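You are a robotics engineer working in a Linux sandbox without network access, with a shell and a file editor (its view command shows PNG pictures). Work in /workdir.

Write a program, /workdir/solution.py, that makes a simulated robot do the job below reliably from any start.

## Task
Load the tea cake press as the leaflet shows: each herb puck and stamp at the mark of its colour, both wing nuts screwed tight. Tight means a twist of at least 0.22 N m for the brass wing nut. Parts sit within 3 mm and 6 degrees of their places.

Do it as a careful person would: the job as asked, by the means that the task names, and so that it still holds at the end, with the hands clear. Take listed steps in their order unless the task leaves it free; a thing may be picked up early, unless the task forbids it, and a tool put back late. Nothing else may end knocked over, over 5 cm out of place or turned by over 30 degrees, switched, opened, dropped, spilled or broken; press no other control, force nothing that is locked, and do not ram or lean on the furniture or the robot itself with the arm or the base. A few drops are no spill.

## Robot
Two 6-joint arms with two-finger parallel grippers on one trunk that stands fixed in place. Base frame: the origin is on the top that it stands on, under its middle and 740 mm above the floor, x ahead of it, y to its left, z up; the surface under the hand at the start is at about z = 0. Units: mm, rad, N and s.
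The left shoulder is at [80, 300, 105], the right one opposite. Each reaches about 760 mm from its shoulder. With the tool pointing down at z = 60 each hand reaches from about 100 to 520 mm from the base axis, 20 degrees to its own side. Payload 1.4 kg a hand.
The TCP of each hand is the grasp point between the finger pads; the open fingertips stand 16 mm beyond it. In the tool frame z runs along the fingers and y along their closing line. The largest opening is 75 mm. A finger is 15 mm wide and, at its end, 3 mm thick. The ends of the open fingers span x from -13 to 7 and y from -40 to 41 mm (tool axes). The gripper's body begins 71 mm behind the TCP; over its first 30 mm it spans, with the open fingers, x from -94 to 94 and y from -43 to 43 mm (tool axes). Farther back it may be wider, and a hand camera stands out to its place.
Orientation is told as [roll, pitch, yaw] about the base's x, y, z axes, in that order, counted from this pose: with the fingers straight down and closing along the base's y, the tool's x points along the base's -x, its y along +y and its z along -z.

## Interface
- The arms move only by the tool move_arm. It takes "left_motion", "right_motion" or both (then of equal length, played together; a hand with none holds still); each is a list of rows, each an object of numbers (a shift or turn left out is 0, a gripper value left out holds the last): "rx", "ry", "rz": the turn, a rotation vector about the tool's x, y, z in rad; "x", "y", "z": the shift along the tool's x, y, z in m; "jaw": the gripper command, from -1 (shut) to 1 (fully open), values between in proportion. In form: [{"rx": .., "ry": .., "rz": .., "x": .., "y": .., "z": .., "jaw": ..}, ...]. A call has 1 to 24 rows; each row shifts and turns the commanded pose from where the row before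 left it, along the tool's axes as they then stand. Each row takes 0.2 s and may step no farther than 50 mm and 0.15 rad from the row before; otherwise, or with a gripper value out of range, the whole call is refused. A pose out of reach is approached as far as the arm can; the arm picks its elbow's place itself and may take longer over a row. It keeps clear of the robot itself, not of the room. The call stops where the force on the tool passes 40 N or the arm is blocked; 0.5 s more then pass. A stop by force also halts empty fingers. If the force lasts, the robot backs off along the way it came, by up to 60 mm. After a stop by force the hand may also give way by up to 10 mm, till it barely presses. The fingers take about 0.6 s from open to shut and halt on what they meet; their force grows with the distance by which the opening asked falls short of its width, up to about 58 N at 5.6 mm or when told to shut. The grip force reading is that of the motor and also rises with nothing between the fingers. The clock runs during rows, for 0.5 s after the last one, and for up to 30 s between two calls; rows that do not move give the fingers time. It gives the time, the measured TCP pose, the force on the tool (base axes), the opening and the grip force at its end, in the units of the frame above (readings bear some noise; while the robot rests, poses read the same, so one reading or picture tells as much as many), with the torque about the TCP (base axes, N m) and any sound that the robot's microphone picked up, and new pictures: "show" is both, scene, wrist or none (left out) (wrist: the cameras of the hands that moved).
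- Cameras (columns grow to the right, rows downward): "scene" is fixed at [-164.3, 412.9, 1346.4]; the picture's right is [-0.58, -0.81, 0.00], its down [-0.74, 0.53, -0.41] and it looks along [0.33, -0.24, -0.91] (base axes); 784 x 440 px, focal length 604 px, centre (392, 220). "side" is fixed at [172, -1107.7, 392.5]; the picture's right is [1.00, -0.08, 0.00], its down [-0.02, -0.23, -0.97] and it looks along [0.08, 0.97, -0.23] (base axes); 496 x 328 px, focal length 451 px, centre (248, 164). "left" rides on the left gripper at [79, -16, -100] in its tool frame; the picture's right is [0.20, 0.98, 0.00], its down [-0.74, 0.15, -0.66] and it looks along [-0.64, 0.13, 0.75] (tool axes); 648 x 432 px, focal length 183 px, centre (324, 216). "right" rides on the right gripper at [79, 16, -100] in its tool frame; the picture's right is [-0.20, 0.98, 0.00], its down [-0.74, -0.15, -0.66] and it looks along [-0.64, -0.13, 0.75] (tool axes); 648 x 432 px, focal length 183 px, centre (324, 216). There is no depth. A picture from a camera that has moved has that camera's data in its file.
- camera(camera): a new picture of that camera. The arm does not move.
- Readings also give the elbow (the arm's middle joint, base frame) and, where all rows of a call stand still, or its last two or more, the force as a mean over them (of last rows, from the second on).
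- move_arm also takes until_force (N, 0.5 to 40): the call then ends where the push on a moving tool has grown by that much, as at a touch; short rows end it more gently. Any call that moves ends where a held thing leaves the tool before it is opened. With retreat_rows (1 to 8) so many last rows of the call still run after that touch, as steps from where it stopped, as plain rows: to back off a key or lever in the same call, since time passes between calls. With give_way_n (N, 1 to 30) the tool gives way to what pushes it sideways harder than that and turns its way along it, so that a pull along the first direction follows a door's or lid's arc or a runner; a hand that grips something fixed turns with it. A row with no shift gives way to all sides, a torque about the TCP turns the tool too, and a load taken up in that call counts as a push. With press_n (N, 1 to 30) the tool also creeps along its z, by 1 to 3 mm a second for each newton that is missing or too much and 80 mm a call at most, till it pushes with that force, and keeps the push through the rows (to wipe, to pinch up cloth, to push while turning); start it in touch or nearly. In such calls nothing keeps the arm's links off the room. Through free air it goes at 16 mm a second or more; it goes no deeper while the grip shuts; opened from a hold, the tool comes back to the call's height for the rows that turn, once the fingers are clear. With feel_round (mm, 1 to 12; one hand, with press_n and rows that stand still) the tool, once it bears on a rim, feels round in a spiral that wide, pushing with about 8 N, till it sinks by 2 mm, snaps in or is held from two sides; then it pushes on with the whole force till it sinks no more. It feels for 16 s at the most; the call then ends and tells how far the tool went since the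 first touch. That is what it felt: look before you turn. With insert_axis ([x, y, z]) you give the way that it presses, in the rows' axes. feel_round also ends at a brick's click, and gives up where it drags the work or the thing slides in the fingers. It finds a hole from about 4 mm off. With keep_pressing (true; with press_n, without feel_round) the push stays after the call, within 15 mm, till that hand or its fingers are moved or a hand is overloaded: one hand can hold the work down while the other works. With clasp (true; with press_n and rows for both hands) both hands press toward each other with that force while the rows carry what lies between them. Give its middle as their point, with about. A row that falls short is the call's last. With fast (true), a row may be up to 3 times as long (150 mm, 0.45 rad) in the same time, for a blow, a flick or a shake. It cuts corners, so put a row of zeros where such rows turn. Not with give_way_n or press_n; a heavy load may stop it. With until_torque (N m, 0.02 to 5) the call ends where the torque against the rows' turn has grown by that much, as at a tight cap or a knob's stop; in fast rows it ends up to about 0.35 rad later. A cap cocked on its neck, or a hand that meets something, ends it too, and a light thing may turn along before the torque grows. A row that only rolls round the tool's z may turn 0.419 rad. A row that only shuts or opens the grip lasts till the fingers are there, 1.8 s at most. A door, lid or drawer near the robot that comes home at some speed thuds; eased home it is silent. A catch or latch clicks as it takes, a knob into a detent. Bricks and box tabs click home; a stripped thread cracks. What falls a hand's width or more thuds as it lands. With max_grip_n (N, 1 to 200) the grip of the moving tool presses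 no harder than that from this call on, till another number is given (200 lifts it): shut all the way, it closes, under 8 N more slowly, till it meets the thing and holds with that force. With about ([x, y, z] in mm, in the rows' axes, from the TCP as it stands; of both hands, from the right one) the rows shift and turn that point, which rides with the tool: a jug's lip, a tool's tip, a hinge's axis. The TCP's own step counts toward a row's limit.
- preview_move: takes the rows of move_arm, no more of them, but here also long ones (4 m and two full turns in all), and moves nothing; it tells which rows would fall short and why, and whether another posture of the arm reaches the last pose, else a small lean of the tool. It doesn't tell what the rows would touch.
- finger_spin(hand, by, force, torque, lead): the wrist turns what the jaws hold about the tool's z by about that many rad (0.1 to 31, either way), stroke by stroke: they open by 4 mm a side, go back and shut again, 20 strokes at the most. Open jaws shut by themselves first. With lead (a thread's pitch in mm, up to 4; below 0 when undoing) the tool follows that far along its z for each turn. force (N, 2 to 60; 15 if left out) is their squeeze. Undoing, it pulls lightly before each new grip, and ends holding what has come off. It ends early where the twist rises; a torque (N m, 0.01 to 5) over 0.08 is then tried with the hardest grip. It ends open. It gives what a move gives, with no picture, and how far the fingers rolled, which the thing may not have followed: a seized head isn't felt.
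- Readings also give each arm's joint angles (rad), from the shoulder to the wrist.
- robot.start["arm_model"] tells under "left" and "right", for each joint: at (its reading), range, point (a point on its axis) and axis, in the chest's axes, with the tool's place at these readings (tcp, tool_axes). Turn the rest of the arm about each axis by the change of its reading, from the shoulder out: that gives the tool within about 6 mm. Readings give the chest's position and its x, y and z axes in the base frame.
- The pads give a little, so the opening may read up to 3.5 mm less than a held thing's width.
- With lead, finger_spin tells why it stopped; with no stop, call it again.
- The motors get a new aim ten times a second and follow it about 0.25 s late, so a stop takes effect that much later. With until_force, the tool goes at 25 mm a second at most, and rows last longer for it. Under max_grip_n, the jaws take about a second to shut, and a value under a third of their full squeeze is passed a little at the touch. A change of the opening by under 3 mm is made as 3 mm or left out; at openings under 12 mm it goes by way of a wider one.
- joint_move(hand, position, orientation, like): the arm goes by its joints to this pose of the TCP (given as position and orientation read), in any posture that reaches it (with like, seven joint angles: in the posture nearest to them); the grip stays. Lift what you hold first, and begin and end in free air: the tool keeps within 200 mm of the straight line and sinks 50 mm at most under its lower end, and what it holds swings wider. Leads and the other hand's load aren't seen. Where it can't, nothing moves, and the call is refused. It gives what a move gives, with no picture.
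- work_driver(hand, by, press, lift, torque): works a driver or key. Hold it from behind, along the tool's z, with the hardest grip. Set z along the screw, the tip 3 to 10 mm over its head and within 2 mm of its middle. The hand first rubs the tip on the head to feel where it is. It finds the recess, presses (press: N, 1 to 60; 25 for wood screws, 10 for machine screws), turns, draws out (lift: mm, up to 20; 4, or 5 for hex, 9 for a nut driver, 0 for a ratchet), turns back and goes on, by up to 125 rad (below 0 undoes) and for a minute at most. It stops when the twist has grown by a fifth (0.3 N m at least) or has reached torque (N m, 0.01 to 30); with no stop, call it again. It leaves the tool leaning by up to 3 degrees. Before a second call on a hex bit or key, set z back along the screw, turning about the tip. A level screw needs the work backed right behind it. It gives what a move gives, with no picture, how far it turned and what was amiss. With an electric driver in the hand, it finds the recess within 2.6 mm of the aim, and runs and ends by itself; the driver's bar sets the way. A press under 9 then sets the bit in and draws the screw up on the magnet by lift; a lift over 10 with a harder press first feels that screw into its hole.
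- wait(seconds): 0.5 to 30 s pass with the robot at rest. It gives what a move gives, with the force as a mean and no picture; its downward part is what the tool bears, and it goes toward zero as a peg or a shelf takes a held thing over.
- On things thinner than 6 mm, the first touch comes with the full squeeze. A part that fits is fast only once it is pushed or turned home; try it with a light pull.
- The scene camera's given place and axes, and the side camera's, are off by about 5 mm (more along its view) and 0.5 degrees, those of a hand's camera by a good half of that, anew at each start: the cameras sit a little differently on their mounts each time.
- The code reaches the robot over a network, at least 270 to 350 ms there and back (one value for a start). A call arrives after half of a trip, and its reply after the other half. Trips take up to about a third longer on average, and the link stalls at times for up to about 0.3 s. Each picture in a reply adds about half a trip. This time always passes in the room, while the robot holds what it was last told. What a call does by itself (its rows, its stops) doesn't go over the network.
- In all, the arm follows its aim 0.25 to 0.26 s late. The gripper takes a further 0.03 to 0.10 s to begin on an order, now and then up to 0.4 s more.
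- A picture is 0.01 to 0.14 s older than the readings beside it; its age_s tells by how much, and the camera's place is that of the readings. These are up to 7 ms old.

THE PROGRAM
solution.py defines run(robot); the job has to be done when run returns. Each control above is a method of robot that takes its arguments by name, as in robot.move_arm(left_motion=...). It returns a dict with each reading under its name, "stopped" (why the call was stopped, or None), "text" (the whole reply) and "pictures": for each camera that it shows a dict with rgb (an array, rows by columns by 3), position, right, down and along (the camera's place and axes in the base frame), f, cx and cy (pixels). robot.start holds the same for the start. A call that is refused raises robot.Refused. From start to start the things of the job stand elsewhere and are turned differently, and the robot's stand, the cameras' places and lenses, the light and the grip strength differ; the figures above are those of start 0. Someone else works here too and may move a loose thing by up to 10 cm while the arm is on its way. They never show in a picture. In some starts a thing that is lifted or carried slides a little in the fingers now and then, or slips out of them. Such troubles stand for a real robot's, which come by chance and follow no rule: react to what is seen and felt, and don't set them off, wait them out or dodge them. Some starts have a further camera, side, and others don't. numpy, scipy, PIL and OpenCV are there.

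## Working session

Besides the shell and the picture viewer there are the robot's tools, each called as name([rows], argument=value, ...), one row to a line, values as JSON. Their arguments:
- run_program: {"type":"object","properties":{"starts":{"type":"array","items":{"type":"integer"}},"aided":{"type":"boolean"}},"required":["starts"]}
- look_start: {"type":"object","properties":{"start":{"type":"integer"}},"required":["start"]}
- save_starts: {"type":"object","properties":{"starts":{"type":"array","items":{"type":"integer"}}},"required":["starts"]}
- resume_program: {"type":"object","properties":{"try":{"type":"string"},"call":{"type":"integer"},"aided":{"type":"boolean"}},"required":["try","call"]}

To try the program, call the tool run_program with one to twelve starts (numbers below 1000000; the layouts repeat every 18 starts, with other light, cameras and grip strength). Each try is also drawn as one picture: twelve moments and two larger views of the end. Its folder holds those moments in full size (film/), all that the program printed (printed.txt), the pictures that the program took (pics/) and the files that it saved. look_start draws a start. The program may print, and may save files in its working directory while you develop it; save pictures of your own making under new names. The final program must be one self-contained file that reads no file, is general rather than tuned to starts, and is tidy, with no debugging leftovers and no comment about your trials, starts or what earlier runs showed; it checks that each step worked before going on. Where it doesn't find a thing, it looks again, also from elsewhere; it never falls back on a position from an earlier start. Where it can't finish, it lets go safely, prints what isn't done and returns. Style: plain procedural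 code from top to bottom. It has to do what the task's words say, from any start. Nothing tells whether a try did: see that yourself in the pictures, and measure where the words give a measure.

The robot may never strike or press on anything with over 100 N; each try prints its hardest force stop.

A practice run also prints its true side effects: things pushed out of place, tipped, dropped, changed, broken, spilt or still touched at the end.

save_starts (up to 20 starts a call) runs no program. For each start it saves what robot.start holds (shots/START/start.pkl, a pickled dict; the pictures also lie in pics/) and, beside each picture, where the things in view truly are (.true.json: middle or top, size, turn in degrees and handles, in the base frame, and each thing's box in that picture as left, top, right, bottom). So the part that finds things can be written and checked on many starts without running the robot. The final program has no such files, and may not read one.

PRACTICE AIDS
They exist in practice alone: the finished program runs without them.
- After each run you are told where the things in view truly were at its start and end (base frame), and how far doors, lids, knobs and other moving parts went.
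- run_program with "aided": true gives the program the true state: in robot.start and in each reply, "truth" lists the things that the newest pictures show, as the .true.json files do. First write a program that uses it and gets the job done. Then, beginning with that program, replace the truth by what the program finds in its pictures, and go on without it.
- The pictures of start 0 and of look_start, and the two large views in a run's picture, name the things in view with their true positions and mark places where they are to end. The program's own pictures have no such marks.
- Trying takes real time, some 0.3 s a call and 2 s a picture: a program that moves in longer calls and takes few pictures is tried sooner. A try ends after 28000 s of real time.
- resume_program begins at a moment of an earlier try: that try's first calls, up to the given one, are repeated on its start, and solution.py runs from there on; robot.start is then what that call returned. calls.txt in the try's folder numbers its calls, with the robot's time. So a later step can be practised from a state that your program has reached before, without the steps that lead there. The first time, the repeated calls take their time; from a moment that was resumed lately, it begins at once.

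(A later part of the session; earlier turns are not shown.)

```bash
cd /workdir && cat src/a_base.py src/b_vision.py
```

```text
"""Load the tea cake press as its leaflet shows.

Order: mould rings on the seats, pucks and then stamps into the rings at the mark of
their colour, the beam over the posts, the collars, and the wing nuts screwed tight.

The joint readings are a few degrees off, so the hand cameras do the fine work: the
known outlines of the bed, the boards and the parts are fitted to the edges in each
picture, and a Kalman filter learns the arms' errors from these fits.

Units are mm and rad. A pose is a 4 x 4 matrix. A thing's origin is the middle of its
foot, with z up and x along its length.
"""
from functools import lru_cache, partial
from itertools import permutations, product
from types import SimpleNamespace

import cv2
import numpy as np
from numpy.linalg import inv, norm
from scipy.spatial import ConvexHull

HANDS = ("left", "right")
COLOURS = ("red", "yellow", "green")

BOARD_TOP, BED_TOP, POST_TOP = 8.0, 18.0, 118.0
SEATS_X, POSTS_X = (-54.0, 0.0, 54.0), (-102.0, 102.0)
HEIGHT = dict(ring=34.0, puck=16.0, stamp=38.0, beam=14.0, collar=14.0, nut=24.0)
RADIUS = dict(ring=23.0, puck=17.5, stamp=18.0, beam=14.0, collar=11.0, nut=14.0, bed=48.0, board=98.0)
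GRIP_WIDTH = dict(ring=45.5, puck=35.0, stamp=27.5, beam=28.0, collar=22.0, nut=21.0)
TIP_HEIGHT = dict(ring=17.0, puck=8.5, stamp=20.0, beam=5.0, collar=3.5, nut=3.5)
SQUEEZE = dict(ring=35, puck=6, stamp=40, beam=58, collar=50, nut=58)
ROUND = ("ring", "puck", "stamp", "collar")
TIP, PAD = 16.0, 10.0
FULL_GAP, WING_WIDTH = 75.0, 4.4


def trace(*words):
    pass


class Mishap(Exception):
    """A step went otherwise than planned and has to be tried anew."""


class Stuck(Exception):
    """A step cannot be done."""


# ---------------------------------------------------------------- poses

def turn(vector):
    return cv2.Rodrigues(np.asarray(vector, float))[0]


def pose(position=(0, 0, 0), rotation=(0, 0, 0)):
    result = np.eye(4)
    result[:3, :3] = turn(rotation)
    result[:3, 3] = position
    return result


def upright(x, y, z, yaw=0.0):
    return pose((x, y, z), (0, 0, yaw))


def from_step(step):
    return pose(step[:3], step[3:])


def to_step(matrix):
    """The shift and the rotation vector of a pose."""
    r = matrix[:3, :3]
    axis = np.array([r[2, 1] - r[1, 2], r[0, 2] - r[2, 0], r[1, 0] - r[0, 1]]) / 2
    angle = np.arctan2(norm(axis), (np.trace(r) - 1) / 2)
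    return np.r_[matrix[:3, 3], axis * angle / max(norm(axis), 1e-12)]


def apply(matrix, points):
    return np.asarray(points, float) @ matrix[:3, :3].T + matrix[:3, 3]


def lifted(matrix, height):
    return pose((0, 0, height)) @ matrix


def wrap(angle):
    return (angle + np.pi) % (2 * np.pi) - np.pi


def heading(matrix):
    return np.arctan2(matrix[1, 0], matrix[0, 0])


def levelled(matrix):
    return upright(*matrix[:3, 3], heading(matrix))


def apart(a, b):
    return norm(a[:2, 3] - b[:2, 3])


FINGERS_DOWN = np.diag([-1.0, 1.0, -1.0, 1.0])


# ---------------------------------------------------------------- shapes

def solid(vertices):
    """A convex body: its corners and the planes of its faces."""
    vertices = np.array(vertices, float)
    planes = np.unique(np.round(ConvexHull(vertices).equations, 4), axis=0)
    return SimpleNamespace(vertices=vertices, planes=planes)


def circle(radius, z, count, x=0.0, y=0.0):
    angles = np.arange(count) * 2 * np.pi / count
    return np.c_[x + radius * np.cos(angles), y + radius * np.sin(angles), np.full(count, z)]


def drum(radius, low, high, bevel=0.0, x=0.0):
    levels = [(radius - bevel, low), (radius, low + bevel), (radius, high - bevel), (radius - bevel, high)]
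    return solid(np.vstack([circle(r * 1.004, z, 28, x) for r, z in sorted(set(levels))]))


def oblong(half_x, half_y, z, x=0.0, y=0.0):
    return np.array([(x + i * half_x, y + j * half_y, z) for i, j in ((-1, -1), (1, -1), (1, 1), (-1, 1))])


def slab(half_x, half_y, low, high, x=0.0, y=0.0):
    return solid(np.vstack([oblong(half_x, half_y, z, x, y) for z in (low, high)]))


def wing(side):
    profile = ((9, 2), (19, 7.5), (23.2, 13.5), (24, 22), (19, 23.5), (16.5, 23), (9, 14.5))
    return solid([(side * x, y, z) for x, z in profile for y in (-WING_WIDTH / 2, WING_WIDTH / 2)])


def along(corners, spacing):
    """Evenly spaced points round a closed polygon, with its direction at each."""
    sides = np.roll(corners, -1, axis=0) - corners
    lengths = norm(sides, axis=1) + 1e-9
    ends = np.cumsum(lengths)
    count = max(int(ends[-1] / spacing), 6)
    travelled = (np.arange(count) + 0.5) * ends[-1] / count
    side = np.searchsorted(ends, travelled)
    directions = sides[side] / lengths[side, None]
    return corners[side] + (travelled - ends[side] + lengths[side])[:, None] * directions, directions


def field(half_x, half_y, z, spacing, x=0.0, y=0.0):
    xs, ys = (np.linspace(-h, h, int(2 * h / spacing) + 2) for h in (half_x, half_y))
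    return np.array([(x + i, y + j, z) for i in xs for j in ys])


def shape(solids, lines, paint, top, spacing):
    """A thing's model. solids give the silhouette and lines the further edges, sampled at this spacing.
    paint lists (colour, points); the colour None is the part's own. top is the height at which it is searched for."""
    hull = []
    for corners in (body.vertices for body in solids):
        rim = along(corners[cv2.convexHull(np.float32(corners[:, :2]), returnPoints=False)[:, 0]] * (1, 1, 0), 6)[0]
        low, high = corners[:, 2].min(), corners[:, 2].max()
        hull += [rim + (0, 0, z) for z in np.linspace(low, high, 2 + int((high - low) / 15))]
    return SimpleNamespace(solids=solids, lines=lines, paint=paint, top=top, spacing=spacing, hull=np.vstack(hull))


def mark_points(seat):
    return field(16, 5, BED_TOP, 5, SEATS_X[seat], -36)


SHAPES = dict(
    board=shape([slab(133.3, 98.4, 4, 11.2)], [],
                [("grey", along(oblong(122, 88, 11), 10)[0]), ("warm", along(oblong(143, 108, 11), 10)[0])], 11, 8),
    bed=shape([slab(119.8, 47.9, 3, 16.8)] + [drum(4.92, BED_TOP - 1, POST_TOP, 1.2, x) for x in POSTS_X],
              [oblong(119.6, 47.7, 17.2)] + [oblong(20.07, 8.07, BED_TOP, x, -36) for x in SEATS_X]
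              + [circle(16.88, 23.65, 40, x) for x in SEATS_X],
              [("dark", np.vstack([field(105, 6, BED_TOP, 12, 0, 34), field(8, 8, BED_TOP, 8, -98, -32),
                                   field(8, 8, BED_TOP, 8, 98, -32)])),
               ("coloured", np.vstack([mark_points(seat) for seat in range(3)]))], BED_TOP, 5.5),
    ring=shape([drum(22.7, 0, 33.7, 0.5)], [circle(19.75, 33.3, 40), circle(18.55, 0, 40)],
               [("grey", circle(21, 34, 24))], 33.5, 3.5),
    puck=shape([drum(17.25, 0, 16, 1.0)], [], [(None, circle(14.5, 16, 20)), (None, circle(7, 16, 8))], 15.5, 3),
    stamp=shape([drum(17.87, 0, 13, 0.2), drum(13.5, 12, 38, 1.3)], [circle(12.8, 37.7, 40)],
                [(None, np.vstack([circle(9, 38, 12), circle(13.7, 27, 16)])), ("warm", circle(18.1, 8, 20))], 37.5, 3),
    beam=shape([slab(117.3, 13.6, 0.5, 13.7)], [circle(5.5, 14, 24, x) for x in POSTS_X] + [oblong(116.6, 12.6, 14)],
               [("grey", field(90, 8, 14, 12)), ("dark", np.vstack([circle(2, 14, 4, x) for x in POSTS_X]))], 14, 3.5),
    collar=shape([drum(11.0, 0, 14, 0.1)], [circle(6.4, 14, 24)], [("dark", circle(8.8, 14, 16))], 14, 2),
    nut=shape([drum(10.45, 0, 13.9), wing(-1), wing(1)], [circle(5.27, 13.9, 24), circle(10.45, 13.9, 32)],
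              [("yellow", circle(8, 14, 16))], 14, 2))
SHAPES["board"].hull = np.vstack([along(oblong(133.3 - inset, 98.4 - inset, 11.2), 6)[0] for inset in (0, 4)])


def fallen_forms(role, tilts, grip_level, grip_width, rims, paint):
    """Enter as kinds of their own the ways in which a part may lie, tilted about y by these degrees.
    Their origin is under the level at which they are gripped. rims and paint give circles as (radius, level)."""
    for degrees in tilts:
        kind, tilt = f"{role} tilted by {degrees} degrees", pose(rotation=(0, np.radians(degrees), 0))
        tilt = tilt @ upright(0, 0, -grip_level, np.pi / 2)
        corners = apply(tilt, np.vstack([body.vertices for body in SHAPES[role].solids]))
        pads, tilt = -corners[:, 2].min(), lifted(tilt, -corners[:, 2].min())
        HEIGHT[kind], RADIUS[kind] = np.ptp(corners[:, 2]), np.ptp(corners[:, :2], axis=0).mean() / 2
        GRIP_WIDTH[kind], TIP_HEIGHT[kind], SQUEEZE[kind] = grip_width, max(pads - 6, 5.5), min(SQUEEZE[role], 40)
        SHAPES[kind] = shape([solid(apply(tilt, body.vertices)) for body in SHAPES[role].solids],
                             [apply(tilt, circle(*rim, 32)) for rim in rims],
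                             [(colour, apply(tilt, np.vstack([circle(*each, 20) for each in circles])))
                              for colour, circles in paint],
                             HEIGHT[kind] / 2, SHAPES[role].spacing)
        yield kind


FALLEN = {role: list(fallen_forms(role, *details)) for role, *details in (
    ("ring", [90], 17, 45.5, list(product((19.75, 22.4), (0, 33.7))), [("grey", [(22.9, 8), (22.9, 26)])]),
    ("puck", [90], 8, 35, [(16.7, 0), (16.7, 16)], [(None, [(17.4, 8), (9, 0), (9, 16)])]),
    ("stamp", [101, 180], 6.5, 36, [(17.87, 0), (17.87, 13), (12.8, 37.7)],
     [(None, [(13.7, 22), (13.7, 31), (8, 38)]), ("warm", [(18.1, 6.5), (12, 0)])]),
    ("beam", [], 0, 0, [], []),
    ("collar", [90], 7, 22, list(product((6.4, 11), (0, 14))), [("dark", [(11.1, 7), (8.8, 0), (8.8, 14)])]),
    ("nut", [90, 140, 180], 18, 47.5, list(product((5.27, 10.45), (0, 13.9))),
     [("yellow", [(10.6, 7), (8, 0), (8, 14)])]))}


@lru_cache(maxsize=None)
def gripper_solids(gap, travel=0):
    """The two fingers and the body of a hand, in the tool's frame.
    With travel, the fingers are all that they sweep as they shut so far."""
    finger = ((6.5, 0, 16), (6.5, 3, 16), (-5, 0, 16), (-5, 3, 16), (7, 0, -70), (7, 26, -70), (7, 25, -55),
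              (-74, 0, -70), (-74, 26, -70), (-60, 25, -55))
    fingers = [solid([(x, side * (each / 2 + y), z) for x, y, z in finger for each in (gap, gap - travel)])
               for side in (-1, 1)]
    return fingers + [slab(52, max(48, gap / 2 + 26), -102, -62, -43), slab(45, 42, -210, -102, -45)]


def fingertip_edges(gap):
    """The silhouette of both fingertips as the hand's own camera sees it."""
    chain = np.array([(7, 5.6, -2), (6.5, 2.9, 15.75), (6.5, 0, 15.75), (-4.8, 0, 15.75), (-21.7, 0, -4)])
    points, directions = [], []
    for side in (-1, 1):
        corners = (chain + (0, gap / 2, 0)) * (1, side, 1)
        for a, b, count in zip(corners, corners[1:], (8, 2, 5, 8)):
            points += [a + (b - a) * (i + 1) / (count + 1) for i in range(count)]
            directions += [(b - a) / norm(b - a)] * count
    return np.array(points), np.array(directions), np.zeros(len(points), bool), 1.0


def hidden(points, eye, body, grow):
    """Which points the convex body, grown by a margin, hides from the eye."""
    here = points @ body.planes[:, :3].T + body.planes[:, 3] - grow
    there = body.planes[:, :3] @ eye + body.planes[:, 3] - grow
    crossing = here / np.where(np.abs(here - there) < 1e-9, 1e-9, here - there)
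    enters = np.where((here > 0) & (there <= 0), crossing, 0).max(axis=1)
    leaves = np.where((here <= 0) & (there > 0), crossing, 1).min(axis=1)
    return (enters < leaves) & ~((here > 0) & (there > 0)).any(axis=1)


def self_hidden(kind, points, eye):
    if kind == "ring":
        share = (HEIGHT["ring"] - points[:, 2]) / max(eye[2], 40)
        through_bore = norm(points[:, :2] + share[:, None] * (eye[:2] - points[:, :2]), axis=1) < 17
        return (points[:, 2] < 30) & (norm(points[:, :2], axis=1) < 20) & ~through_bore
    return np.any([hidden(points, eye, body, -0.5) for body in SHAPES[kind].solids], axis=0)


def outline(kind, eye):
    """The edges of a thing that show from an eye: points, directions, and which border on the table."""
    model = SHAPES[kind]
    pieces = []
    for body in model.solids:
        rays = body.vertices - eye
        ahead = rays.mean(axis=0) / norm(rays.mean(axis=0))
        if kind in ("bed", "board", "beam") and np.ptp(body.vertices[:, 0]) > 100:
            ahead = np.array([0.0, 0.0, -1.0])
        right = np.cross(ahead, (0.6, 0.8, 0) if abs(ahead[2]) > 0.5 else (0, 0, 1))
        flat = np.c_[rays @ right, rays @ np.cross(ahead, right)] / np.maximum(rays @ ahead, 1)[:, None]
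        order = cv2.convexHull(np.float32(1000 * flat), clockwise=True, returnPoints=False)[:, 0]
        pieces.append(along(body.vertices[order], model.spacing))
    for line in model.lines:
        pieces.append(along(line, min(model.spacing, np.ptp(line, axis=0).max() / (12 if kind == "beam" else 4))))
    points, directions = (np.vstack(part) for part in zip(*pieces))
    on_table = np.arange(len(points)) < (len(pieces[0][0]) if kind in ("bed", "board") else 0)
    keep = ~self_hidden(kind, points, eye)
    return points[keep], directions[keep], on_table[keep]


# ---------------------------------------------------------------- pictures

def ramp(value, zero, one):
    return np.clip((value - zero) / (one - zero), 0, 1)


def make_view(picture, camera=None):
    """A white-balanced picture with its camera; blocks lists (pose, solids, owner) of what may hide things."""
    rgb = picture["rgb"].astype(np.float32)
    brightest = rgb.max(axis=2)
    greys = rgb[(brightest - rgb.min(axis=2) < 0.22 * brightest) & (brightest > 70) & (brightest < 245)]
    if len(greys) > 500:
        rgb *= np.float32(140 / np.percentile(greys.mean(axis=1), 70)
                          / np.median(greys / greys.mean(axis=1, keepdims=True), axis=0))
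    if camera is None:
        camera = pose(picture["position"])
        camera[:3, :3] = np.array([picture["right"], picture["down"], picture["along"]]).T
    return SimpleNamespace(rgb=cv2.GaussianBlur(rgb, (0, 0), 0.7), camera=camera, blocks=[], f=picture["f"],
                           light=cv2.GaussianBlur((rgb / 128) ** 2.2, (0, 0), 0.5),
                           centre=np.array([picture["cx"], picture["cy"]]) - 0.5)


def colour_match(rgb, colour):
    """How well pixels show a colour, from 0 to 1."""
    red, green, blue = np.moveaxis(rgb + 3, -1, 0)
    if colour == "red":
        return ramp(red / green, 1.5, 1.9)
    if colour == "green":
        return ramp(green / red, 1.08, 1.3) * ramp(green / blue, 1.08, 1.25)
    if colour == "yellow":
        return ramp(blue / green, 0.68, 0.52) * ramp(red / green, 1.7, 1.45) * ramp(red / green, 0.92, 1.0)
    if colour == "coloured":
        return np.max([colour_match(rgb, one) for one in COLOURS], axis=0)
    if colour == "warm":
        return ramp(red / blue, 1.25, 1.55)
    plain = ramp(red / blue, 1.5, 1.2) * ramp(green / blue, 1.35, 1.15)
    return plain * (ramp(green, 125, 95) if colour == "dark" else ramp(green, 45, 75))


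def project(view, points):
    """Pixels of points given in the camera's frame."""
    return points[..., :2] / np.maximum(points[..., 2:], 1) * view.f + view.centre


def sample(image, pixels, method=cv2.INTER_LINEAR):
    pixels = np.float32(pixels if pixels.ndim == 3 else pixels[None])
    return cv2.remap(image, pixels[..., 0], pixels[..., 1], method, borderMode=cv2.BORDER_REPLICATE)


def in_frame(view, points):
    pixels = project(view, points)
    size = np.array(view.rgb.shape[1::-1])
    return (points[..., 2] > 15) & (pixels > 3).all(axis=-1) & (pixels < size - 4).all(axis=-1)


def in_sight(view, points, owner):
    """Which points (camera frame) are in the picture and not behind something else."""
    clear = in_frame(view, points)
    world = apply(view.camera, points)
    for place, solids, thing in view.blocks:
        if thing is None or thing is not owner:
            back = inv(place)
            for body in solids:
                clear[clear] = ~hidden(apply(back, world[clear]), apply(back, view.camera[:3, 3]), body, 1.5)
    return clear


def seen_edges(view, kind, owner, riders, place):
    """The edges that show of a thing at a pose (camera frame) and of the parts that are fixed to it,
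    in the thing's frame: (points, directions, which border on the table, visible share of the thing)."""
    members = [(kind, owner, np.eye(4))] + [(part.kind, part, inv(owner.place) @ part.place) for part in riders]
    pieces = []
    for each, thing, relative in members:
        points, directions, on_table = outline(each, inv(place @ relative)[:3, 3])
        clear = in_sight(view, apply(place @ relative, points), thing)
        pieces.append((apply(relative, points[clear]), directions[clear] @ relative[:3, :3].T, on_table[clear],
                       [clear.sum() / max(len(clear), 1)]))
    points, directions, on_table, shares = (np.concatenate(column) for column in zip(*pieces))
    return points, directions, on_table, shares[0]


def edge_normals(view, points, directions):
    pixels = project(view, points)
    tangents = project(view, points + 0.1 * directions) - pixels
    tangents /= norm(tangents, axis=-1, keepdims=True) + 1e-9
    return pixels, tangents, tangents[..., ::-1] * (-1, 1)


def edge_profiles(view, pixels, tangents, normals, reach):
    """The edges that cross each pixel's normal, every quarter pixel: (offsets, strength, step onto wood)."""
    steps = np.arange(-np.ceil(reach) - 2.5, np.ceil(reach) + 2.51, 0.25)
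    line = pixels[:, None] + steps[None, :, None] * normals[:, None]
    before, on, after = (sample(view.light, line + k * tangents[:, None], cv2.INTER_CUBIC) for k in (-1, 0, 1))
    profile = (before + on + after) / 3
    warmth = (profile[..., 0] - profile[..., 2]) / (np.abs(profile[..., 0] + profile[..., 2]) + 0.02)
    slope = norm(profile[:, 9:-3] - profile[:, 5:-7], axis=2)
    left, at, right = slope[:, :-4], slope[:, 1:-3], slope[:, 2:-2]
    fine = np.clip(0.5 * (left - right) / np.minimum(left - 2 * at + right, -1e-9), -1, 1)
    strength = (at >= left) * (at >= right) * at / np.sqrt(np.abs(profile[:, 8:-8]).mean(axis=2) + 0.03)
    aslant = norm(after - before, axis=2)[:, 8:-8] / (2 * at + 1e-6)
    return steps[8:-8] + 0.25 * fine, strength * ramp(aslant, 1.0, 0.4), ramp(warmth[:, 16:] - warmth[:, :-16], 0, 0.45)


def edge_slopes(view, place, points, normals):
    """How far each point moves along its normal in the picture for a small step of the thing."""
    seen = apply(place, points)
    depth = np.maximum(seen[:, 2:], 1)
    pull = np.c_[normals, -(normals * seen[:, :2]).sum(axis=1) / depth[:, 0]] * view.f / depth @ place[:3, :3]
    return np.c_[pull, np.cross(points, pull)]


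def likeliest_step(ratings, slopes, step, spread):
    """Search at random, ever finer, for the step that lays the outline on the best rated edges."""
    dice, prior, middle = np.random.default_rng(0), inv(spread), ratings.shape[1] // 2
    steps = np.vstack([step, 1.4 * dice.standard_normal((600, 6)) @ np.linalg.cholesky(spread).T])
    for blur in (max(middle / 16, 1.5), 1.3, 0.9, 0.6, 0.6):
        table = cv2.GaussianBlur(np.float32(ratings), (0, 0), 4 * blur, sigmaY=0.01, borderType=cv2.BORDER_CONSTANT)
        columns = np.clip(np.int32(4 * (steps - step) @ slopes.T + middle + 0.5), 0, 2 * middle)
        scores = (np.minimum(10 * blur * table, 1)[np.arange(len(slopes)), columns].mean(axis=1)
                  - 0.004 * (steps @ prior * steps).sum(axis=1))
        best = steps[np.argsort(-scores)[:30]]
        scatter = np.linalg.cholesky(inv(2 * prior + 8 * slopes.T @ slopes / len(slopes) / blur ** 2))
        steps = np.vstack([best, np.repeat(best, 12, axis=0) + dice.standard_normal((360, 6)) @ scatter.T])
    return best[0]


def fit_edges(view, edges, guess, spread):
    """Fit a pose in the camera's frame to the picture's edges.

    edges(pose) gives what shows of the outline; spread is the covariance of the guess in the thing's own frame.
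    The result holds the pose, the step from the guess, the information that the edges gave,
    the visible share of the outline, the share of that which lies on an edge (support), and the
    same share for the outline's worst direction (weakest).
    """
    prior, step = inv(spread), np.zeros(6)
    for reach in (None, 2.5, 1.5, 1.5):
        place = guess @ from_step(step)
        points, directions, on_table, visible = edges(place)
        if len(points) < 8:
            return SimpleNamespace(pose=guess, step=np.zeros(6), support=0.0, weakest=0.0, visible=0.0)
        pixels, tangents, normals = edge_normals(view, apply(place, points), directions @ place[:3, :3].T)
        slopes = edge_slopes(view, place, points, normals)
        wide = np.clip(4 * np.sqrt(np.percentile((slopes @ spread * slopes).sum(axis=1), 70)), 4, 26)
        offsets, strength, onto_wood = edge_profiles(view, pixels, tangents, normals, reach or wide)
        ratings = strength / (strength + 0.1) * np.where(on_table[:, None], 0.2 + 0.8 * onto_wood, 1)
        if reach is None:
            step = likeliest_step(ratings, slopes, step, spread)
            continue
        appeal = ratings * strength ** 0.25 * np.exp(-0.5 * (offsets / reach) ** 2)
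        best = np.arange(len(points)), appeal.argmax(axis=1)
        targets, trust = pixels + offsets[best][:, None] * normals, ramp(strength[best], 0.04, 0.16)
        for _ in range(4):
            place = guess @ from_step(step)
            misses = ((project(view, apply(place, points)) - targets) * normals).sum(axis=1)
            slopes = edge_slopes(view, place, points, normals)
            weights = trust / (1 + (3.5 * misses / reach) ** 2) ** 2 / 0.4 ** 2
            information = slopes.T @ (weights[:, None] * slopes)
            step = step - np.linalg.solve(information + prior, slopes.T @ (weights * misses) + prior @ step)
    over, lengthwise = (norm(sample(view.light, targets + way) - sample(view.light, targets - way), axis=2)[0]
                        for way in (normals, tangents))
    agreed = trust * np.exp(-0.5 * (misses / 0.8) ** 2) * ramp(lengthwise / (over + 1e-6), 0.6, 0.25)
    flat = directions[:, :2]
    shares = np.linalg.eigvals(np.linalg.solve(flat.T @ flat + np.eye(2), flat.T @ (agreed[:, None] * flat))).real
    return SimpleNamespace(pose=guess @ from_step(step), step=step, information=information, visible=visible,
                           support=agreed.mean(), weakest=shares.min())


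def paint_match(view, kind, colour, place, owner):
    """How well the surfaces of a thing at this pose (camera frame) have their colours."""
    eye, matches = inv(place)[:3, 3], []
    edges = project(view, apply(place, outline(kind, eye)[0]))
    for name, points in SHAPES[kind].paint:
        seen = apply(place, points[~self_hidden(kind, points, eye)])
        pixels = project(view, seen[in_sight(view, seen, owner)])
        if len(pixels) >= 3 and len(edges):
            off_edge = norm(pixels[:, None] - edges, axis=2).min(axis=1).clip(0.1, 2.5) ** 2
            matches.append(np.average(colour_match(sample(view.rgb, pixels)[0], name or colour), weights=off_edge))
    return min(matches, default=0.0)


def best_start(view, kind, guess, owner, shifts, yaws):
    """Of these shifts and turns of a guessed pose, the one whose outline lies best on the picture's edges."""
    shifts, best, best_score = shifts @ guess[:3, :3].T, guess, 0.0
    for yaw in yaws:
        place = guess @ upright(0, 0, 0, yaw)
        points, directions, _, _ = seen_edges(view, kind, owner, [], place)
        if len(points) >= 8:
            shifted = apply(place, points) + shifts[:, None]
            pixels, _, normals = edge_normals(view, shifted, directions @ place[:3, :3].T)
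            slope = norm(sample(view.rgb, pixels + 0.8 * normals) - sample(view.rgb, pixels - 0.8 * normals), axis=2)
            scores = (slope / (slope + 20)).mean(axis=1)
            if scores.max() > best_score:
                best, best_score = pose(shifts[scores.argmax()]) @ place, scores.max()
    return best


def fit_thing(view, kind, colour, guess, spread, owner=None, yaws=None, reach=1):
    """Fit a thing near a guessed pose in the base frame.

    spread gives six standard deviations. With yaws, these turns are tried first, along with shifts of up to
    reach times the first of the six. The result's quality rates the fit of a newly found thing. Its match rates
    that of a known one, and cares less about colour since shiny parts mirror a near hand.
    """
    guess, edges = inv(view.camera) @ guess, partial(seen_edges, view, kind, owner, [])
    if yaws is not None:
        half = round(spread[0] * reach)
        guess = best_start(view, kind, guess, owner, field(half, half, 0, reach ** 0.4 + 0.01), yaws)
    fit = fit_edges(view, edges, guess, np.diag(np.square(spread)))
    if kind == "beam":
        lengthwise = np.outer(np.arange(-3 * spread[0], 3 * spread[0], 0.25), (1, 0, 0))
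        slid = best_start(view, kind, fit.pose, owner, lengthwise, [0])
        fit = fit_edges(view, edges, slid, np.diag(np.square((0.4, 0.4, 0.5, 0.005, 0.005, 0.005))))
        fit.step = to_step(inv(guess) @ fit.pose)
    fit.paint = paint_match(view, kind, colour, fit.pose, owner)
    outlined = (fit.support + fit.weakest) / 2 * ramp(fit.visible, 0.15, 0.4)
    fit.quality, fit.match = outlined * ramp(fit.paint, 0.25, 0.75), outlined * ramp(fit.paint, -0.25, 0.25)
    fit.place = view.camera @ fit.pose
    return fit


# ---------------------------------------------------------------- searching a picture

TABLE_AREA = ((0.0, 560.0), (-480.0, 720.0))


def plan_view(view, height, cell, sight):
    """The picture laid on a level plane, as far as the camera's sight: (points, which of them show, their colours)."""
    xs, ys = (np.arange(max(low, eye - 0.8 * sight), min(high, eye + 0.8 * sight), cell)
              for (low, high), eye in zip(TABLE_AREA, view.camera[:2, 3]))
    ground = np.dstack(np.meshgrid(xs, ys, [height], indexing="ij"))
    seen = apply(inv(view.camera), ground)
    valid = np.float32(in_frame(view, seen) & (norm(seen, axis=2) < sight))
    return ground, valid, cv2.GaussianBlur(sample(view.rgb, project(view, seen)), (0, 0), 0.7)


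def peaks(ground, scores, count, distance):
    """The indices of the best scores that lie this far apart."""
    for _ in range(count):
        best = np.unravel_index(scores.argmax(), scores.shape)
        if scores[best] > 0.02:
            yield best
        scores = scores * (norm(ground - ground[best], axis=2) >= distance)


def blobs(view, kind, colour, floor, count):
    """The likeliest spots of a fallen part: where its colour and edges show and no known thing does."""
    ground, valid, plan = plan_view(view, floor + SHAPES[kind].top, 2.5, view.f * 2.0)
    valid[valid > 0] = in_sight(view, apply(inv(view.camera), ground[valid > 0]), None)
    valid = cv2.erode(valid, np.ones((3, 3)))
    slope = norm(np.concatenate(np.gradient(plan, axis=(0, 1)), axis=2), axis=2)
    paint = colour_match(plan, SHAPES[kind].paint[0][0] or colour)
    edges, paint = (cv2.GaussianBlur(np.float32(valid * each), (0, 0), RADIUS[kind] / 4)
                    for each in (slope / (slope + 12), paint))
    return [upright(*ground[best][:2], floor) for best in peaks(ground, edges * paint, count, 25)]


def candidates(view, kind, colour, floor, count):
    """The likeliest upright poses of a thing, by matching its top against the picture seen from above."""
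    model, large = SHAPES[kind], kind in ("bed", "board")
    cell = 3.0 if large or kind == "beam" else 1.5
    ground, valid, plan = plan_view(view, floor + model.top, cell, view.f * (3.3 if large else 2.3))
    dx, dy = np.gradient(plan, axis=(0, 1))
    energy = (dx * dx + dy * dy).sum(axis=2) + 30
    edge_maps = [valid * (dx * dx - dy * dy).sum(axis=2) / energy, valid * (2 * dx * dy).sum(axis=2) / energy]
    paint = [(valid * colour_match(plan, name or colour), points[np.abs(points[:, 2] - model.top) < 4])
             for name, points in model.paint]
    points, directions, _ = outline(kind, np.array([0, 0, 5000.0]))
    level = np.abs(points[:, 2] - model.top) < (10 if large else 3)
    if kind == "nut":
        level &= norm(points[:, :2], axis=1) < 11
    points, angles = points[level], np.arctan2(directions[level, 1], directions[level, 0])
    half = int(norm(points[:, :2], axis=1).max() / cell) + 6

    def correlate(image, at, weights):
        kernel = np.zeros((2 * half + 1,) * 2, np.float32)
        np.add.at(kernel, tuple(np.int32(np.round(at[:, :2] / cell) + half).T), weights / len(at))
        return cv2.filter2D(image, -1, kernel, borderType=cv2.BORDER_CONSTANT)

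    yaws = dict(bed=np.arange(0, 360, 4), board=np.arange(0, 180, 3), beam=np.arange(0, 180, 2)).get(kind, [0])
    best, best_yaw = np.zeros(valid.shape), np.zeros(valid.shape)
    for yaw in np.radians(yaws):
        spin = upright(0, 0, 0, yaw)
        score = -sum(correlate(image, apply(spin, points), wave(2 * (angles + yaw)))
                     for image, wave in zip(edge_maps, (np.cos, np.sin)))
        for image, at in paint:
            if len(at):
                score = np.maximum(score, 0) * (0.05 + correlate(image, apply(spin, at), 1.0))
        best_yaw[score > best] = yaw
        best = np.maximum(best, score)
    return [upright(*ground[at][:2], floor, best_yaw[at]) for at in peaks(ground, best, count, 60 if large else 15)]
```

```bash
cd /workdir && cat src/c_arms.py src/d_look.py
```

```text
# ---------------------------------------------------------------- the arms and their errors

JOINTS = [0, 1, 3, 4, 5, 6]
REACH_MARGIN = 0.015
OFFSET_SPREAD = np.radians([0.8, 0.8, 0.8, 2.4, 2.4, 2.4])
PLAY_SPREAD = np.radians([0.25, 0.2, 0.25, 0.35, 0.3, 0.3])
STAND_SPREAD = np.array([9, 7, 4, 0.008, 0.008, 0.005])
MOUNT_SPREAD = np.array([2.5, 2.5, 2.5, 0.005, 0.005, 0.005])


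def read_pose(reply, hand):
    roll, pitch, yaw = reply[hand + "_orientation"]
    return pose(reply[hand + "_position"], (0, 0, yaw)) @ pose(rotation=(0, pitch, 0)) \
        @ pose(rotation=(roll, 0, 0)) @ FINGERS_DOWN


def make_arm(start, hand, slots):
    """An arm's geometry and state. offsets, play, stand and mount are its slots in the filter."""
    model, chest = start["arm_model"][hand], np.array(start["chest position"])
    points, axes = np.array(model["point"])[JOINTS] + chest, np.array(model["axis"])[JOINTS]
    axes /= norm(axes, axis=1, keepdims=True)
    twists = np.zeros((6, 4, 4))
    twists[:, :3, :3], twists[:, :3, 3] = np.cross(np.eye(3), axes[:, None]), np.cross(points, axes)
    tool = read_pose(start, hand)
    angles = np.array(start[hand + "_joint angles"])[JOINTS]
    return SimpleNamespace(hand=hand, points=points, axes=axes, twists=twists, at=angles, tool=tool,
                           limits=np.array(model["range"])[JOINTS], foot=pose((*points[0, :2], 0)),
                           camera=inv(tool) @ make_view(start["pictures"][hand]).camera,
                           offsets=slots[0], play=slots[1], stand=slots[2], mount=slots[3],
                           angles=angles, read=tool, gap=start[hand + "_finger_gap"], part=None, grip=None,
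                           first_grip=None, width=None, margin=REACH_MARGIN)


def forward(arm, angles):
    """The tool's poses and Jacobians for rows of joint angles."""
    turned = (np.atleast_2d(angles) - arm.at)[:, :, None, None]
    joints = np.eye(4) + np.sin(turned) * arm.twists + (1 - np.cos(turned)) * (arm.twists @ arm.twists)
    frames = [joints[:, 0]]
    for k in range(1, 6):
        frames.append(frames[-1] @ joints[:, k])
    tools, frames = frames[-1] @ arm.tool, np.stack(frames, axis=1)
    axes = (frames[..., :3, :3] @ arm.axes[..., None])[..., 0]
    points = (frames[..., :3, :3] @ arm.points[..., None])[..., 0] + frames[..., :3, 3]
    return tools, np.concatenate([np.cross(axes, tools[:, None, :3, 3] - points), axes], axis=2).transpose(0, 2, 1)


def bearing(arm, places):
    """The direction from the arm's foot to poses."""
    return np.arctan2(places[..., 1, 3] - arm.foot[1, 3], places[..., 0, 3] - arm.foot[0, 3])


def inverse(arm, tools):
    """Joint angles for tool poses; a pose out of reach gives NaN."""
    tools = np.reshape(tools, (-1, 4, 4))
    angles = np.tile([0.0, 0.2, 1.1, 1.3, 1.57, 0.0], (len(tools), 1))
    angles[:, 0] = arm.axes[0, 2] * bearing(arm, tools)
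    angles[:, 5] = arm.axes[5, 2] * wrap(np.arctan2(-tools[:, 1, 0], -tools[:, 0, 0]) - bearing(arm, tools))
    scale = np.array([1, 1, 1, 200, 200, 200])[:, None]
    for _ in range(14):
        now, slopes = forward(arm, angles)
        twist = np.cross(now[:, :3, :3], tools[:, :3, :3], axis=1).sum(axis=2) / 2
        misses, slopes = np.c_[tools[:, :3, 3] - now[:, :3, 3], twist][..., None] * scale, slopes * scale
        if np.abs(misses).max() < 0.01:
            break
        across = slopes.transpose(0, 2, 1)
        steps = np.linalg.solve(across @ slopes + 30 * np.eye(6), across @ misses)[..., 0]
        angles += steps * 0.5 / np.maximum(np.abs(steps).max(axis=1, keepdims=True), 0.5)
    return np.where(np.abs(misses).max(axis=1) < 0.5, angles, np.nan)


def make_part(role, colour):
    """A part's state. Its kind is its role unless it has fallen over, which it may have once it is upset.
    rest is where it was picked up; tried lists the failed grips; turned and starts follow a nut down its thread."""
    return SimpleNamespace(role=role, kind=role, colour=colour, place=None, lost=True, upset=False, seated=False,
                           rest=None, tried=[], turned=0.0, starts=[])


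def make_job(robot):
    """The state of the job. guess and doubt are the mean and the covariance of the Kalman filter:
    each arm's joint offsets, joint play, stand and camera mount, then x, y and yaw of each landmark."""
    parts = [make_part(role, colour)
             for role, colours in (("ring", [None] * 3), ("puck", COLOURS), ("stamp", COLOURS), ("beam", [None]),
                                   ("collar", [None] * 2), ("nut", [None] * 2)) for colour in colours]
    landmarks = [SimpleNamespace(kind=kind, colour=None, place=None, slot=48 + 3 * i + np.arange(3), missed=True,
                                 sighted=False)
                 for i, kind in enumerate(("bed", "board", "board"))]
    spread = np.r_[np.tile(np.r_[OFFSET_SPREAD, PLAY_SPREAD, STAND_SPREAD, MOUNT_SPREAD], 2), np.ones(9)]
    return SimpleNamespace(robot=robot, reply=robot.start, parts=parts, landmarks=landmarks, bed=landmarks[0],
                           arms=[make_arm(robot.start, *each) for each in zip(HANDS, np.arange(48).reshape(2, 4, 6))],
                           seated={}, marks=np.zeros((3, 3)), guess=np.zeros(len(spread)), doubt=np.diag(spread ** 2))


def other_arm(job, arm):
    return job.arms[arm is job.arms[0]]


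def known_landmarks(job):
    return [landmark for landmark in job.landmarks if landmark.place is not None]


def joint_error(job, arm):
    return job.guess[arm.offsets] + job.guess[arm.play]


def stand_of(job, arm):
    return arm.foot @ from_step(job.guess[arm.stand]) @ inv(arm.foot)


def tools_at(job, arm, angles):
    """Where the tool truly is at rows of joint readings, as far as the filter knows."""
    return stand_of(job, arm) @ forward(arm, angles + joint_error(job, arm))[0]


def tool_of(job, arm):
    return tools_at(job, arm, arm.angles)[0]


def angles_for(job, arm, tools):
    """The joint readings that put the tool at true poses, and how far they stay inside their ranges."""
    angles = inverse(arm, inv(stand_of(job, arm)) @ tools) - joint_error(job, arm)
    return angles, np.nan_to_num(np.minimum(angles - arm.limits[:, 0], arm.limits[:, 1] - angles).min(axis=1), nan=-1)


def mount_of(job, arm):
    return arm.camera @ from_step(job.guess[arm.mount])


def note(job, reply):
    """Take in a reply's readings. What is known of a joint's play fades as the joint turns."""
    job.reply = reply
    for arm in job.arms:
        arm.read, arm.gap = read_pose(reply, arm.hand), reply[arm.hand + "_finger_gap"]
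        angles = inverse(arm, arm.read)[0]
        if not norm(angles - np.array(reply[arm.hand + "_joint angles"])[JOINTS]) < 0.02:
            angles = np.array(reply[arm.hand + "_joint angles"])[JOINTS]
        kept = np.ones(len(job.guess))
        kept[arm.play] = np.exp(-np.abs(angles - arm.angles) / 0.3 - 0.05 * (np.abs(angles - arm.angles).max() > 0.001))
        job.guess, job.doubt = kept * job.guess, kept[:, None] * job.doubt * kept
        job.doubt[arm.play, arm.play] += (1 - kept[arm.play] ** 2) * PLAY_SPREAD ** 2
        arm.angles = angles


def carried(place, origin, twists):
    """The steps of a thing, in its own frame, that twists (shift at origin, turn) in the outer frame give it."""
    back = place[:3, :3].T
    return np.vstack([back @ (twists[:3] + np.cross(twists[3:], place[:3, 3] - origin, axis=0)), back @ twists[3:]])


def mount_slopes(job, arm, place):
    """How a thing at this pose (tool frame) seems to step as the filter's values grow."""
    slopes = np.zeros((6, len(job.guess)))
    slopes[:, arm.mount] = -carried(inv(mount_of(job, arm)) @ place, np.zeros(3), np.eye(6))
    return slopes


def landmark_slopes(job, arm, landmark):
    tools, jacobians = forward(arm, arm.angles + joint_error(job, arm))
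    place = inv(stand_of(job, arm)) @ landmark.place
    slopes = mount_slopes(job, arm, inv(tools[0]) @ place)
    slopes[:, arm.offsets] = slopes[:, arm.play] = -carried(place, tools[0, :3, 3], jacobians[0])
    slopes[:, arm.stand] = -carried(landmark.place, arm.foot[:3, 3], np.eye(6))
    slopes[:, landmark.slot] = carried(landmark.place, landmark.place[:3, 3], np.eye(6)[:, [0, 1, 5]])
    return slopes


def learn(job, slopes, spread, fit):
    """Update the filter by a fit that began at its prediction. Parts move along with the nearest landmark."""
    pull, information = job.doubt @ slopes.T, 0.3 * fit.information
    job.guess = job.guess + pull @ np.linalg.solve(spread, fit.step)
    job.doubt = job.doubt - pull @ np.linalg.solve(np.eye(6) + information @ spread, information) @ pull.T
    job.doubt = (job.doubt + job.doubt.T) / 2
    known = known_landmarks(job)
    riders = [(part, min(known, key=lambda landmark: apart(landmark.place, part.place)))
              for part in job.parts if part.place is not None]
    for landmark in known:
        x, y, yaw = job.guess[landmark.slot]
        change = upright(x, y, 0, yaw) @ inv(landmark.place)
        for thing in [landmark] + [part for part, nearest in riders if nearest is landmark]:
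            thing.place = change @ thing.place


def set_landmark(job, landmark, place):
    """Enter a landmark at a new place; what stands on it has gone along."""
    place = upright(*place[:2, 3], 0, heading(place))
    if landmark.place is not None:
        if landmark.kind == "board" and abs(wrap(heading(place) - heading(landmark.place))) > np.pi / 2:
            place = place @ upright(0, 0, 0, np.pi)
        for part in job.parts:
            if part.place is not None and stands_on(landmark, part.place[None, :3, 3])[0]:
                part.place = place @ inv(landmark.place) @ part.place
    landmark.place, landmark.missed = place, False
    job.guess[landmark.slot] = *place[:2, 3], heading(place)
    job.doubt[landmark.slot], job.doubt[:, landmark.slot] = 0, 0
    job.doubt[landmark.slot, landmark.slot] = np.square((10, 10, 0.03))


def stands_on(landmark, points):
    half_size = (120, 48) if landmark.kind == "bed" else (133, 98)
    return (np.abs(apply(inv(landmark.place), points)[:, :2]) < half_size).all(axis=1)


# ---------------------------------------------------------------- keeping track of things

GOOD_FIT = 0.45
SUPPORT = dict(bed=0.42, board=0.6)
NUT_TURNS = tuple(np.arange(-12, 12) * np.pi / 24)


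def forget(part):
    """Enter a part as lost from sight; from now on it may have fallen over."""
    part.kind, part.lost, part.upset = part.role, True, True


def floor_under(job, points):
    """The height of the table, the board or the bed under each point."""
    heights = np.zeros(len(points))
    for landmark in known_landmarks(job):
        heights[stands_on(landmark, points)] = BED_TOP if landmark is job.bed else BOARD_TOP
    return heights


def floor_at(job, place):
    return floor_under(job, place[None, :3, 3])[0]


def known_things(job):
    return [part for part in job.parts if not part.lost] + [job.bed] * (job.bed.place is not None)


def in_hand(job, part):
    return any(arm.part is part for arm in job.arms)


def hand_view(job, arm):
    """The hand camera's newest picture, with all that may hide things in it."""
    view = make_view(job.reply["pictures"].get(arm.hand) or job.robot.camera(camera=arm.hand)["pictures"][arm.hand])
    aim(job, arm, view)
    return view


def aim(job, arm, view):
    view.camera = tool_of(job, arm) @ mount_of(job, arm)
    view.blocks = []
    for each in job.arms:
        tool = tool_of(job, each)
        view.blocks.append((tool, gripper_solids(round(each.gap)), None))
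        if each.part is not None:
            each.part.place = tool @ each.grip
    view.blocks += [(thing.place, SHAPES[thing.kind].solids, thing) for thing in known_things(job)
                    if apart(thing.place, view.camera) < 450]


def shown(view, thing):
    """The share of a thing's outline that should show in a view."""
    return seen_edges(view, thing.kind, thing, [], inv(view.camera) @ thing.place)[3]


def learn_mount(job, arm, view):
    """Find how the camera sits on the hand from the fingertips in its picture."""
    slopes = mount_slopes(job, arm, np.eye(4))
    spread = slopes @ job.doubt @ slopes.T + np.diag(np.square([0.1, 0.1, 0.1, 0.002, 0.002, 0.002]))
    fit = fit_edges(view, lambda _: fingertip_edges(arm.gap), inv(mount_of(job, arm)), spread)
    trace("mount", arm.hand, fit.support, fit.step)
    if fit.support > 0.6:
        learn(job, slopes, spread, fit)
    aim(job, arm, view)


def fit_landmark(job, arm, view, landmark):
    """Fit a landmark's edges within what the filter leaves in doubt."""
    aim(job, arm, view)
    slopes = landmark_slopes(job, arm, landmark)
    spread = slopes @ job.doubt @ slopes.T + np.diag(np.square([0.1, 0.1, 0.1, 0.001, 0.001, 0.0005]))
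    riders = [part for part in job.seated.values() if part.kind in ("ring", "beam") and landmark is job.bed]
    edges = partial(seen_edges, view, landmark.kind, landmark, riders)
    fit = fit_edges(view, edges, inv(view.camera) @ landmark.place, spread)
    fit.slopes, fit.spread, fit.surprise = slopes, spread, fit.step @ np.linalg.solve(spread, fit.step)
    trace("landmark", landmark.kind, fit.support, fit.visible, fit.surprise, fit.step)
    return fit


def sight_landmark(job, arm, view, landmark):
    """Correct the filter by a landmark's edges. Someone may have moved it: then it is entered anew.
    Tells whether it was seen."""
    fit = fit_landmark(job, arm, view, landmark)
    if fit.support < SUPPORT[landmark.kind] + 0.1:
        near = [each for each in landmark_fits(view, landmark.kind, landmark)
                if apart(each.place, landmark.place) < 130]
        if near and near[0].support > fit.support + 0.12:
            set_landmark(job, landmark, near[0].place)
            fit = fit_landmark(job, arm, view, landmark)
    elif fit.surprise > 12 and norm(fit.step[:2]) > 5:
        set_landmark(job, landmark, landmark.place)
        fit = fit_landmark(job, arm, view, landmark)
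    landmark.missed = fit.support < SUPPORT[landmark.kind]
    if not landmark.missed:
        learn(job, fit.slopes, fit.spread, fit)
        aim(job, arm, view)
        landmark.sighted = True
    return not landmark.missed


def sight_part(job, view, part):
    """Refit a part that stands somewhere. Tells whether it is still there. Brass shows only faintly on wood."""
    refit = partial(fit_thing, view, part.kind, part.colour, part.place, (2.5, 2.5, 1.0, 0.02, 0.02, 0.06), part)
    fit = refit()
    if part.role == "nut" and fit.match < 0.6:
        other = refit(NUT_TURNS)
        fit = other if other.match > fit.match + 0.08 else fit
    trace("part", part.kind, part.colour, fit.match, fit.paint, fit.visible, fit.step)
    if part.upset and not part.seated and fit.match < 0.7:
        rivals = {kind: fit_roughly(view, kind, part.colour, levelled(part.place), part)
                  for kind in [part.role] + FALLEN[part.role] if kind != part.kind}
        trace("form", {kind: round(each.match, 2) for kind, each in rivals.items()})
        for kind in sorted(rivals, key=lambda kind: -rivals[kind].match):
            if rivals[kind].match > max(fit.match + 0.1, 0.4):
                part.kind, fit = kind, rivals[kind]
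    there = fit.match > (0.18 if part.kind == "nut" and floor_at(job, part.place) == 0 else 0.33)
    if fit.match > 0.38 or there and norm(fit.step[:2]) < 2:
        part.place = fit.place
    return there


def fit_roughly(view, kind, colour, guess, owner=None):
    """Fit a part that may lie in any turn within about a centimetre of a guess."""
    yaws = [0.0] if kind in ROUND else np.radians(np.arange(0, 360, 12))
    return fit_thing(view, kind, colour, guess, (3, 3, 1.5, 0.06, 0.04, 0.1), owner, yaws, 4)


def ground_match(job, view, kind, place):
    """How well the ground round a part looks like the table, board or bed that should be there."""
    points = apply(place, along(oblong(128, 24, 0), 10)[0] if kind == "beam" else circle(RADIUS[kind] + 8, 0, 24))
    points[:, 2] = floor_under(job, points)
    eye = apply(inv(place), view.camera[:3, 3])
    points = points[~np.any([hidden(apply(inv(place), points), eye, body, 2) for body in SHAPES[kind].solids], axis=0)]
    seen = apply(inv(view.camera), points)
    clear = in_sight(view, seen, None)
    if clear.sum() < 4:
        return 0.0
    rgb = sample(view.rgb, project(view, seen[clear]))[0]
    wood, coloured = colour_match(rgb, "warm"), colour_match(rgb, "coloured")
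    return np.mean(np.where(points[clear, 2] == 0, wood, (1 - wood) * (1 - coloured)))


def fit_candidate(job, view, kind, colour, guess):
    """Fit a part to a spot that the search gave for a part on a board."""
    ray = guess[:3, 3] + (0, 0, SHAPES[kind].top) - view.camera[:3, 3]
    guess = pose(ray * (floor_at(job, guess) - BOARD_TOP) / ray[2]) @ guess
    spread = (3, 3, 1.5, 0.04, 0.04, 0.03 if kind == "beam" else 0.1)
    if "tilted" in kind:
        fit = fit_roughly(view, kind, colour, guess)
    else:
        fit = fit_thing(view, kind, colour, guess, spread, yaws=NUT_TURNS if kind == "nut" else None)
    grounded = ramp(ground_match(job, view, kind, fit.place), 0.4, 0.7)
    expected = any(part.upset and part.lost and apart(part.place, fit.place) < 50 for part in job.parts)
    fit.quality *= max(grounded, 0.8 * expected) * ramp(fit.visible, 0.4, 0.7)
    if kind == "puck" and fit.quality > GOOD_FIT:
        as_stamp = fit_thing(view, "stamp", colour, fit.place, spread)
        fit.quality *= as_stamp.quality <= fit.quality - 0.1
    return fit


def overlap(kind, place, thing):
    spot = (inv(thing.place) @ place)[:2, 3]
    if thing.kind in ("beam", "bed"):
        spot[0] = max(abs(spot[0]) - 120 + RADIUS[thing.kind], 0)
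    return norm(spot) < 0.8 * (RADIUS[kind] + RADIUS[thing.kind])


def discover(job, view):
    """Search a view for the parts whose places are not known."""
    wanted, fits = [part for part in job.parts if part.lost], []
    for role, colour in dict.fromkeys((part.role, part.colour) for part in wanted):
        count = 3 if colour or role == "beam" else 8
        guesses = [(role, guess) for guess in candidates(view, role, colour, BOARD_TOP, count)]
        if any(part.upset and (part.role, part.colour) == (role, colour) for part in wanted):
            guesses += [(kind, guess) for kind in FALLEN[role] for guess in blobs(view, kind, colour, BOARD_TOP, 3)]
        fits += [(fit_candidate(job, view, kind, colour, guess), role, kind, colour) for kind, guess in guesses]
    for fit, role, kind, colour in sorted(fits, key=lambda entry: -entry[0].quality - 0.08 * (entry[2] == entry[1])):
        part = next((part for part in wanted if (part.role, part.colour) == (role, colour) and part.lost), None)
        free = not any(overlap(kind, fit.place, thing) for thing in known_things(job))
        if fit.quality > 0.2:
            trace("candidate", kind, colour, fit.quality, fit.paint, fit.visible, fit.place[:3, 3], free, part is not None)
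        if part is not None and free and fit.quality > GOOD_FIT:
            part.kind, part.place, part.lost = kind, fit.place, False


def landmark_fits(view, kind, owner=None):
    """The good fits of a bed or a board anywhere in a view, the best first."""
    fits = [fit_thing(view, kind, None, guess, (8, 8, 8, 0.02, 0.02, 0.06), owner)
            for guess in candidates(view, kind, None, 0, 4)]
    return sorted((fit for fit in fits if fit.quality > GOOD_FIT), key=lambda fit: -fit.quality)


def discover_landmarks(job, view):
    """Search a view for the bed and the boards, as far as they are not known or were not where they should be."""
    for kind in dict.fromkeys(landmark.kind for landmark in job.landmarks if landmark.missed):
        for fit in landmark_fits(view, kind):
            wanted = [landmark for landmark in job.landmarks if landmark.kind == kind and landmark.missed
                      and (landmark.place is None or apart(fit.place, landmark.place) < 160)]
            if wanted and all(other.missed or apart(fit.place, other.place) > 140 for other in job.landmarks):
                set_landmark(job, wanted[0], fit.place)


def observe(job, arm):
    """Take in the hand camera's newest picture: first the landmarks, then what the hand holds, then the parts."""
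    view = hand_view(job, arm)
    tool = tool_of(job, arm)
    for landmark in sorted(known_landmarks(job), key=lambda each: apart(each.place, tool)):
        if apart(landmark.place, tool) < 230 and shown(view, landmark) > (0.12 if landmark is job.bed else 0.25):
            if sight_landmark(job, arm, view, landmark) and landmark is job.bed:
                read_marks(job, view)
    gone = []
    for part in job.parts:
        if not (part.lost or part.seated or in_hand(job, part)) and apart(part.place, tool) < 130 \
                and shown(view, part) > 0.55 and not sight_part(job, view, part):
            forget(part)
            gone.append(part)
    if gone:
        aim(job, arm, view)
        discover(job, view)
    return view
```

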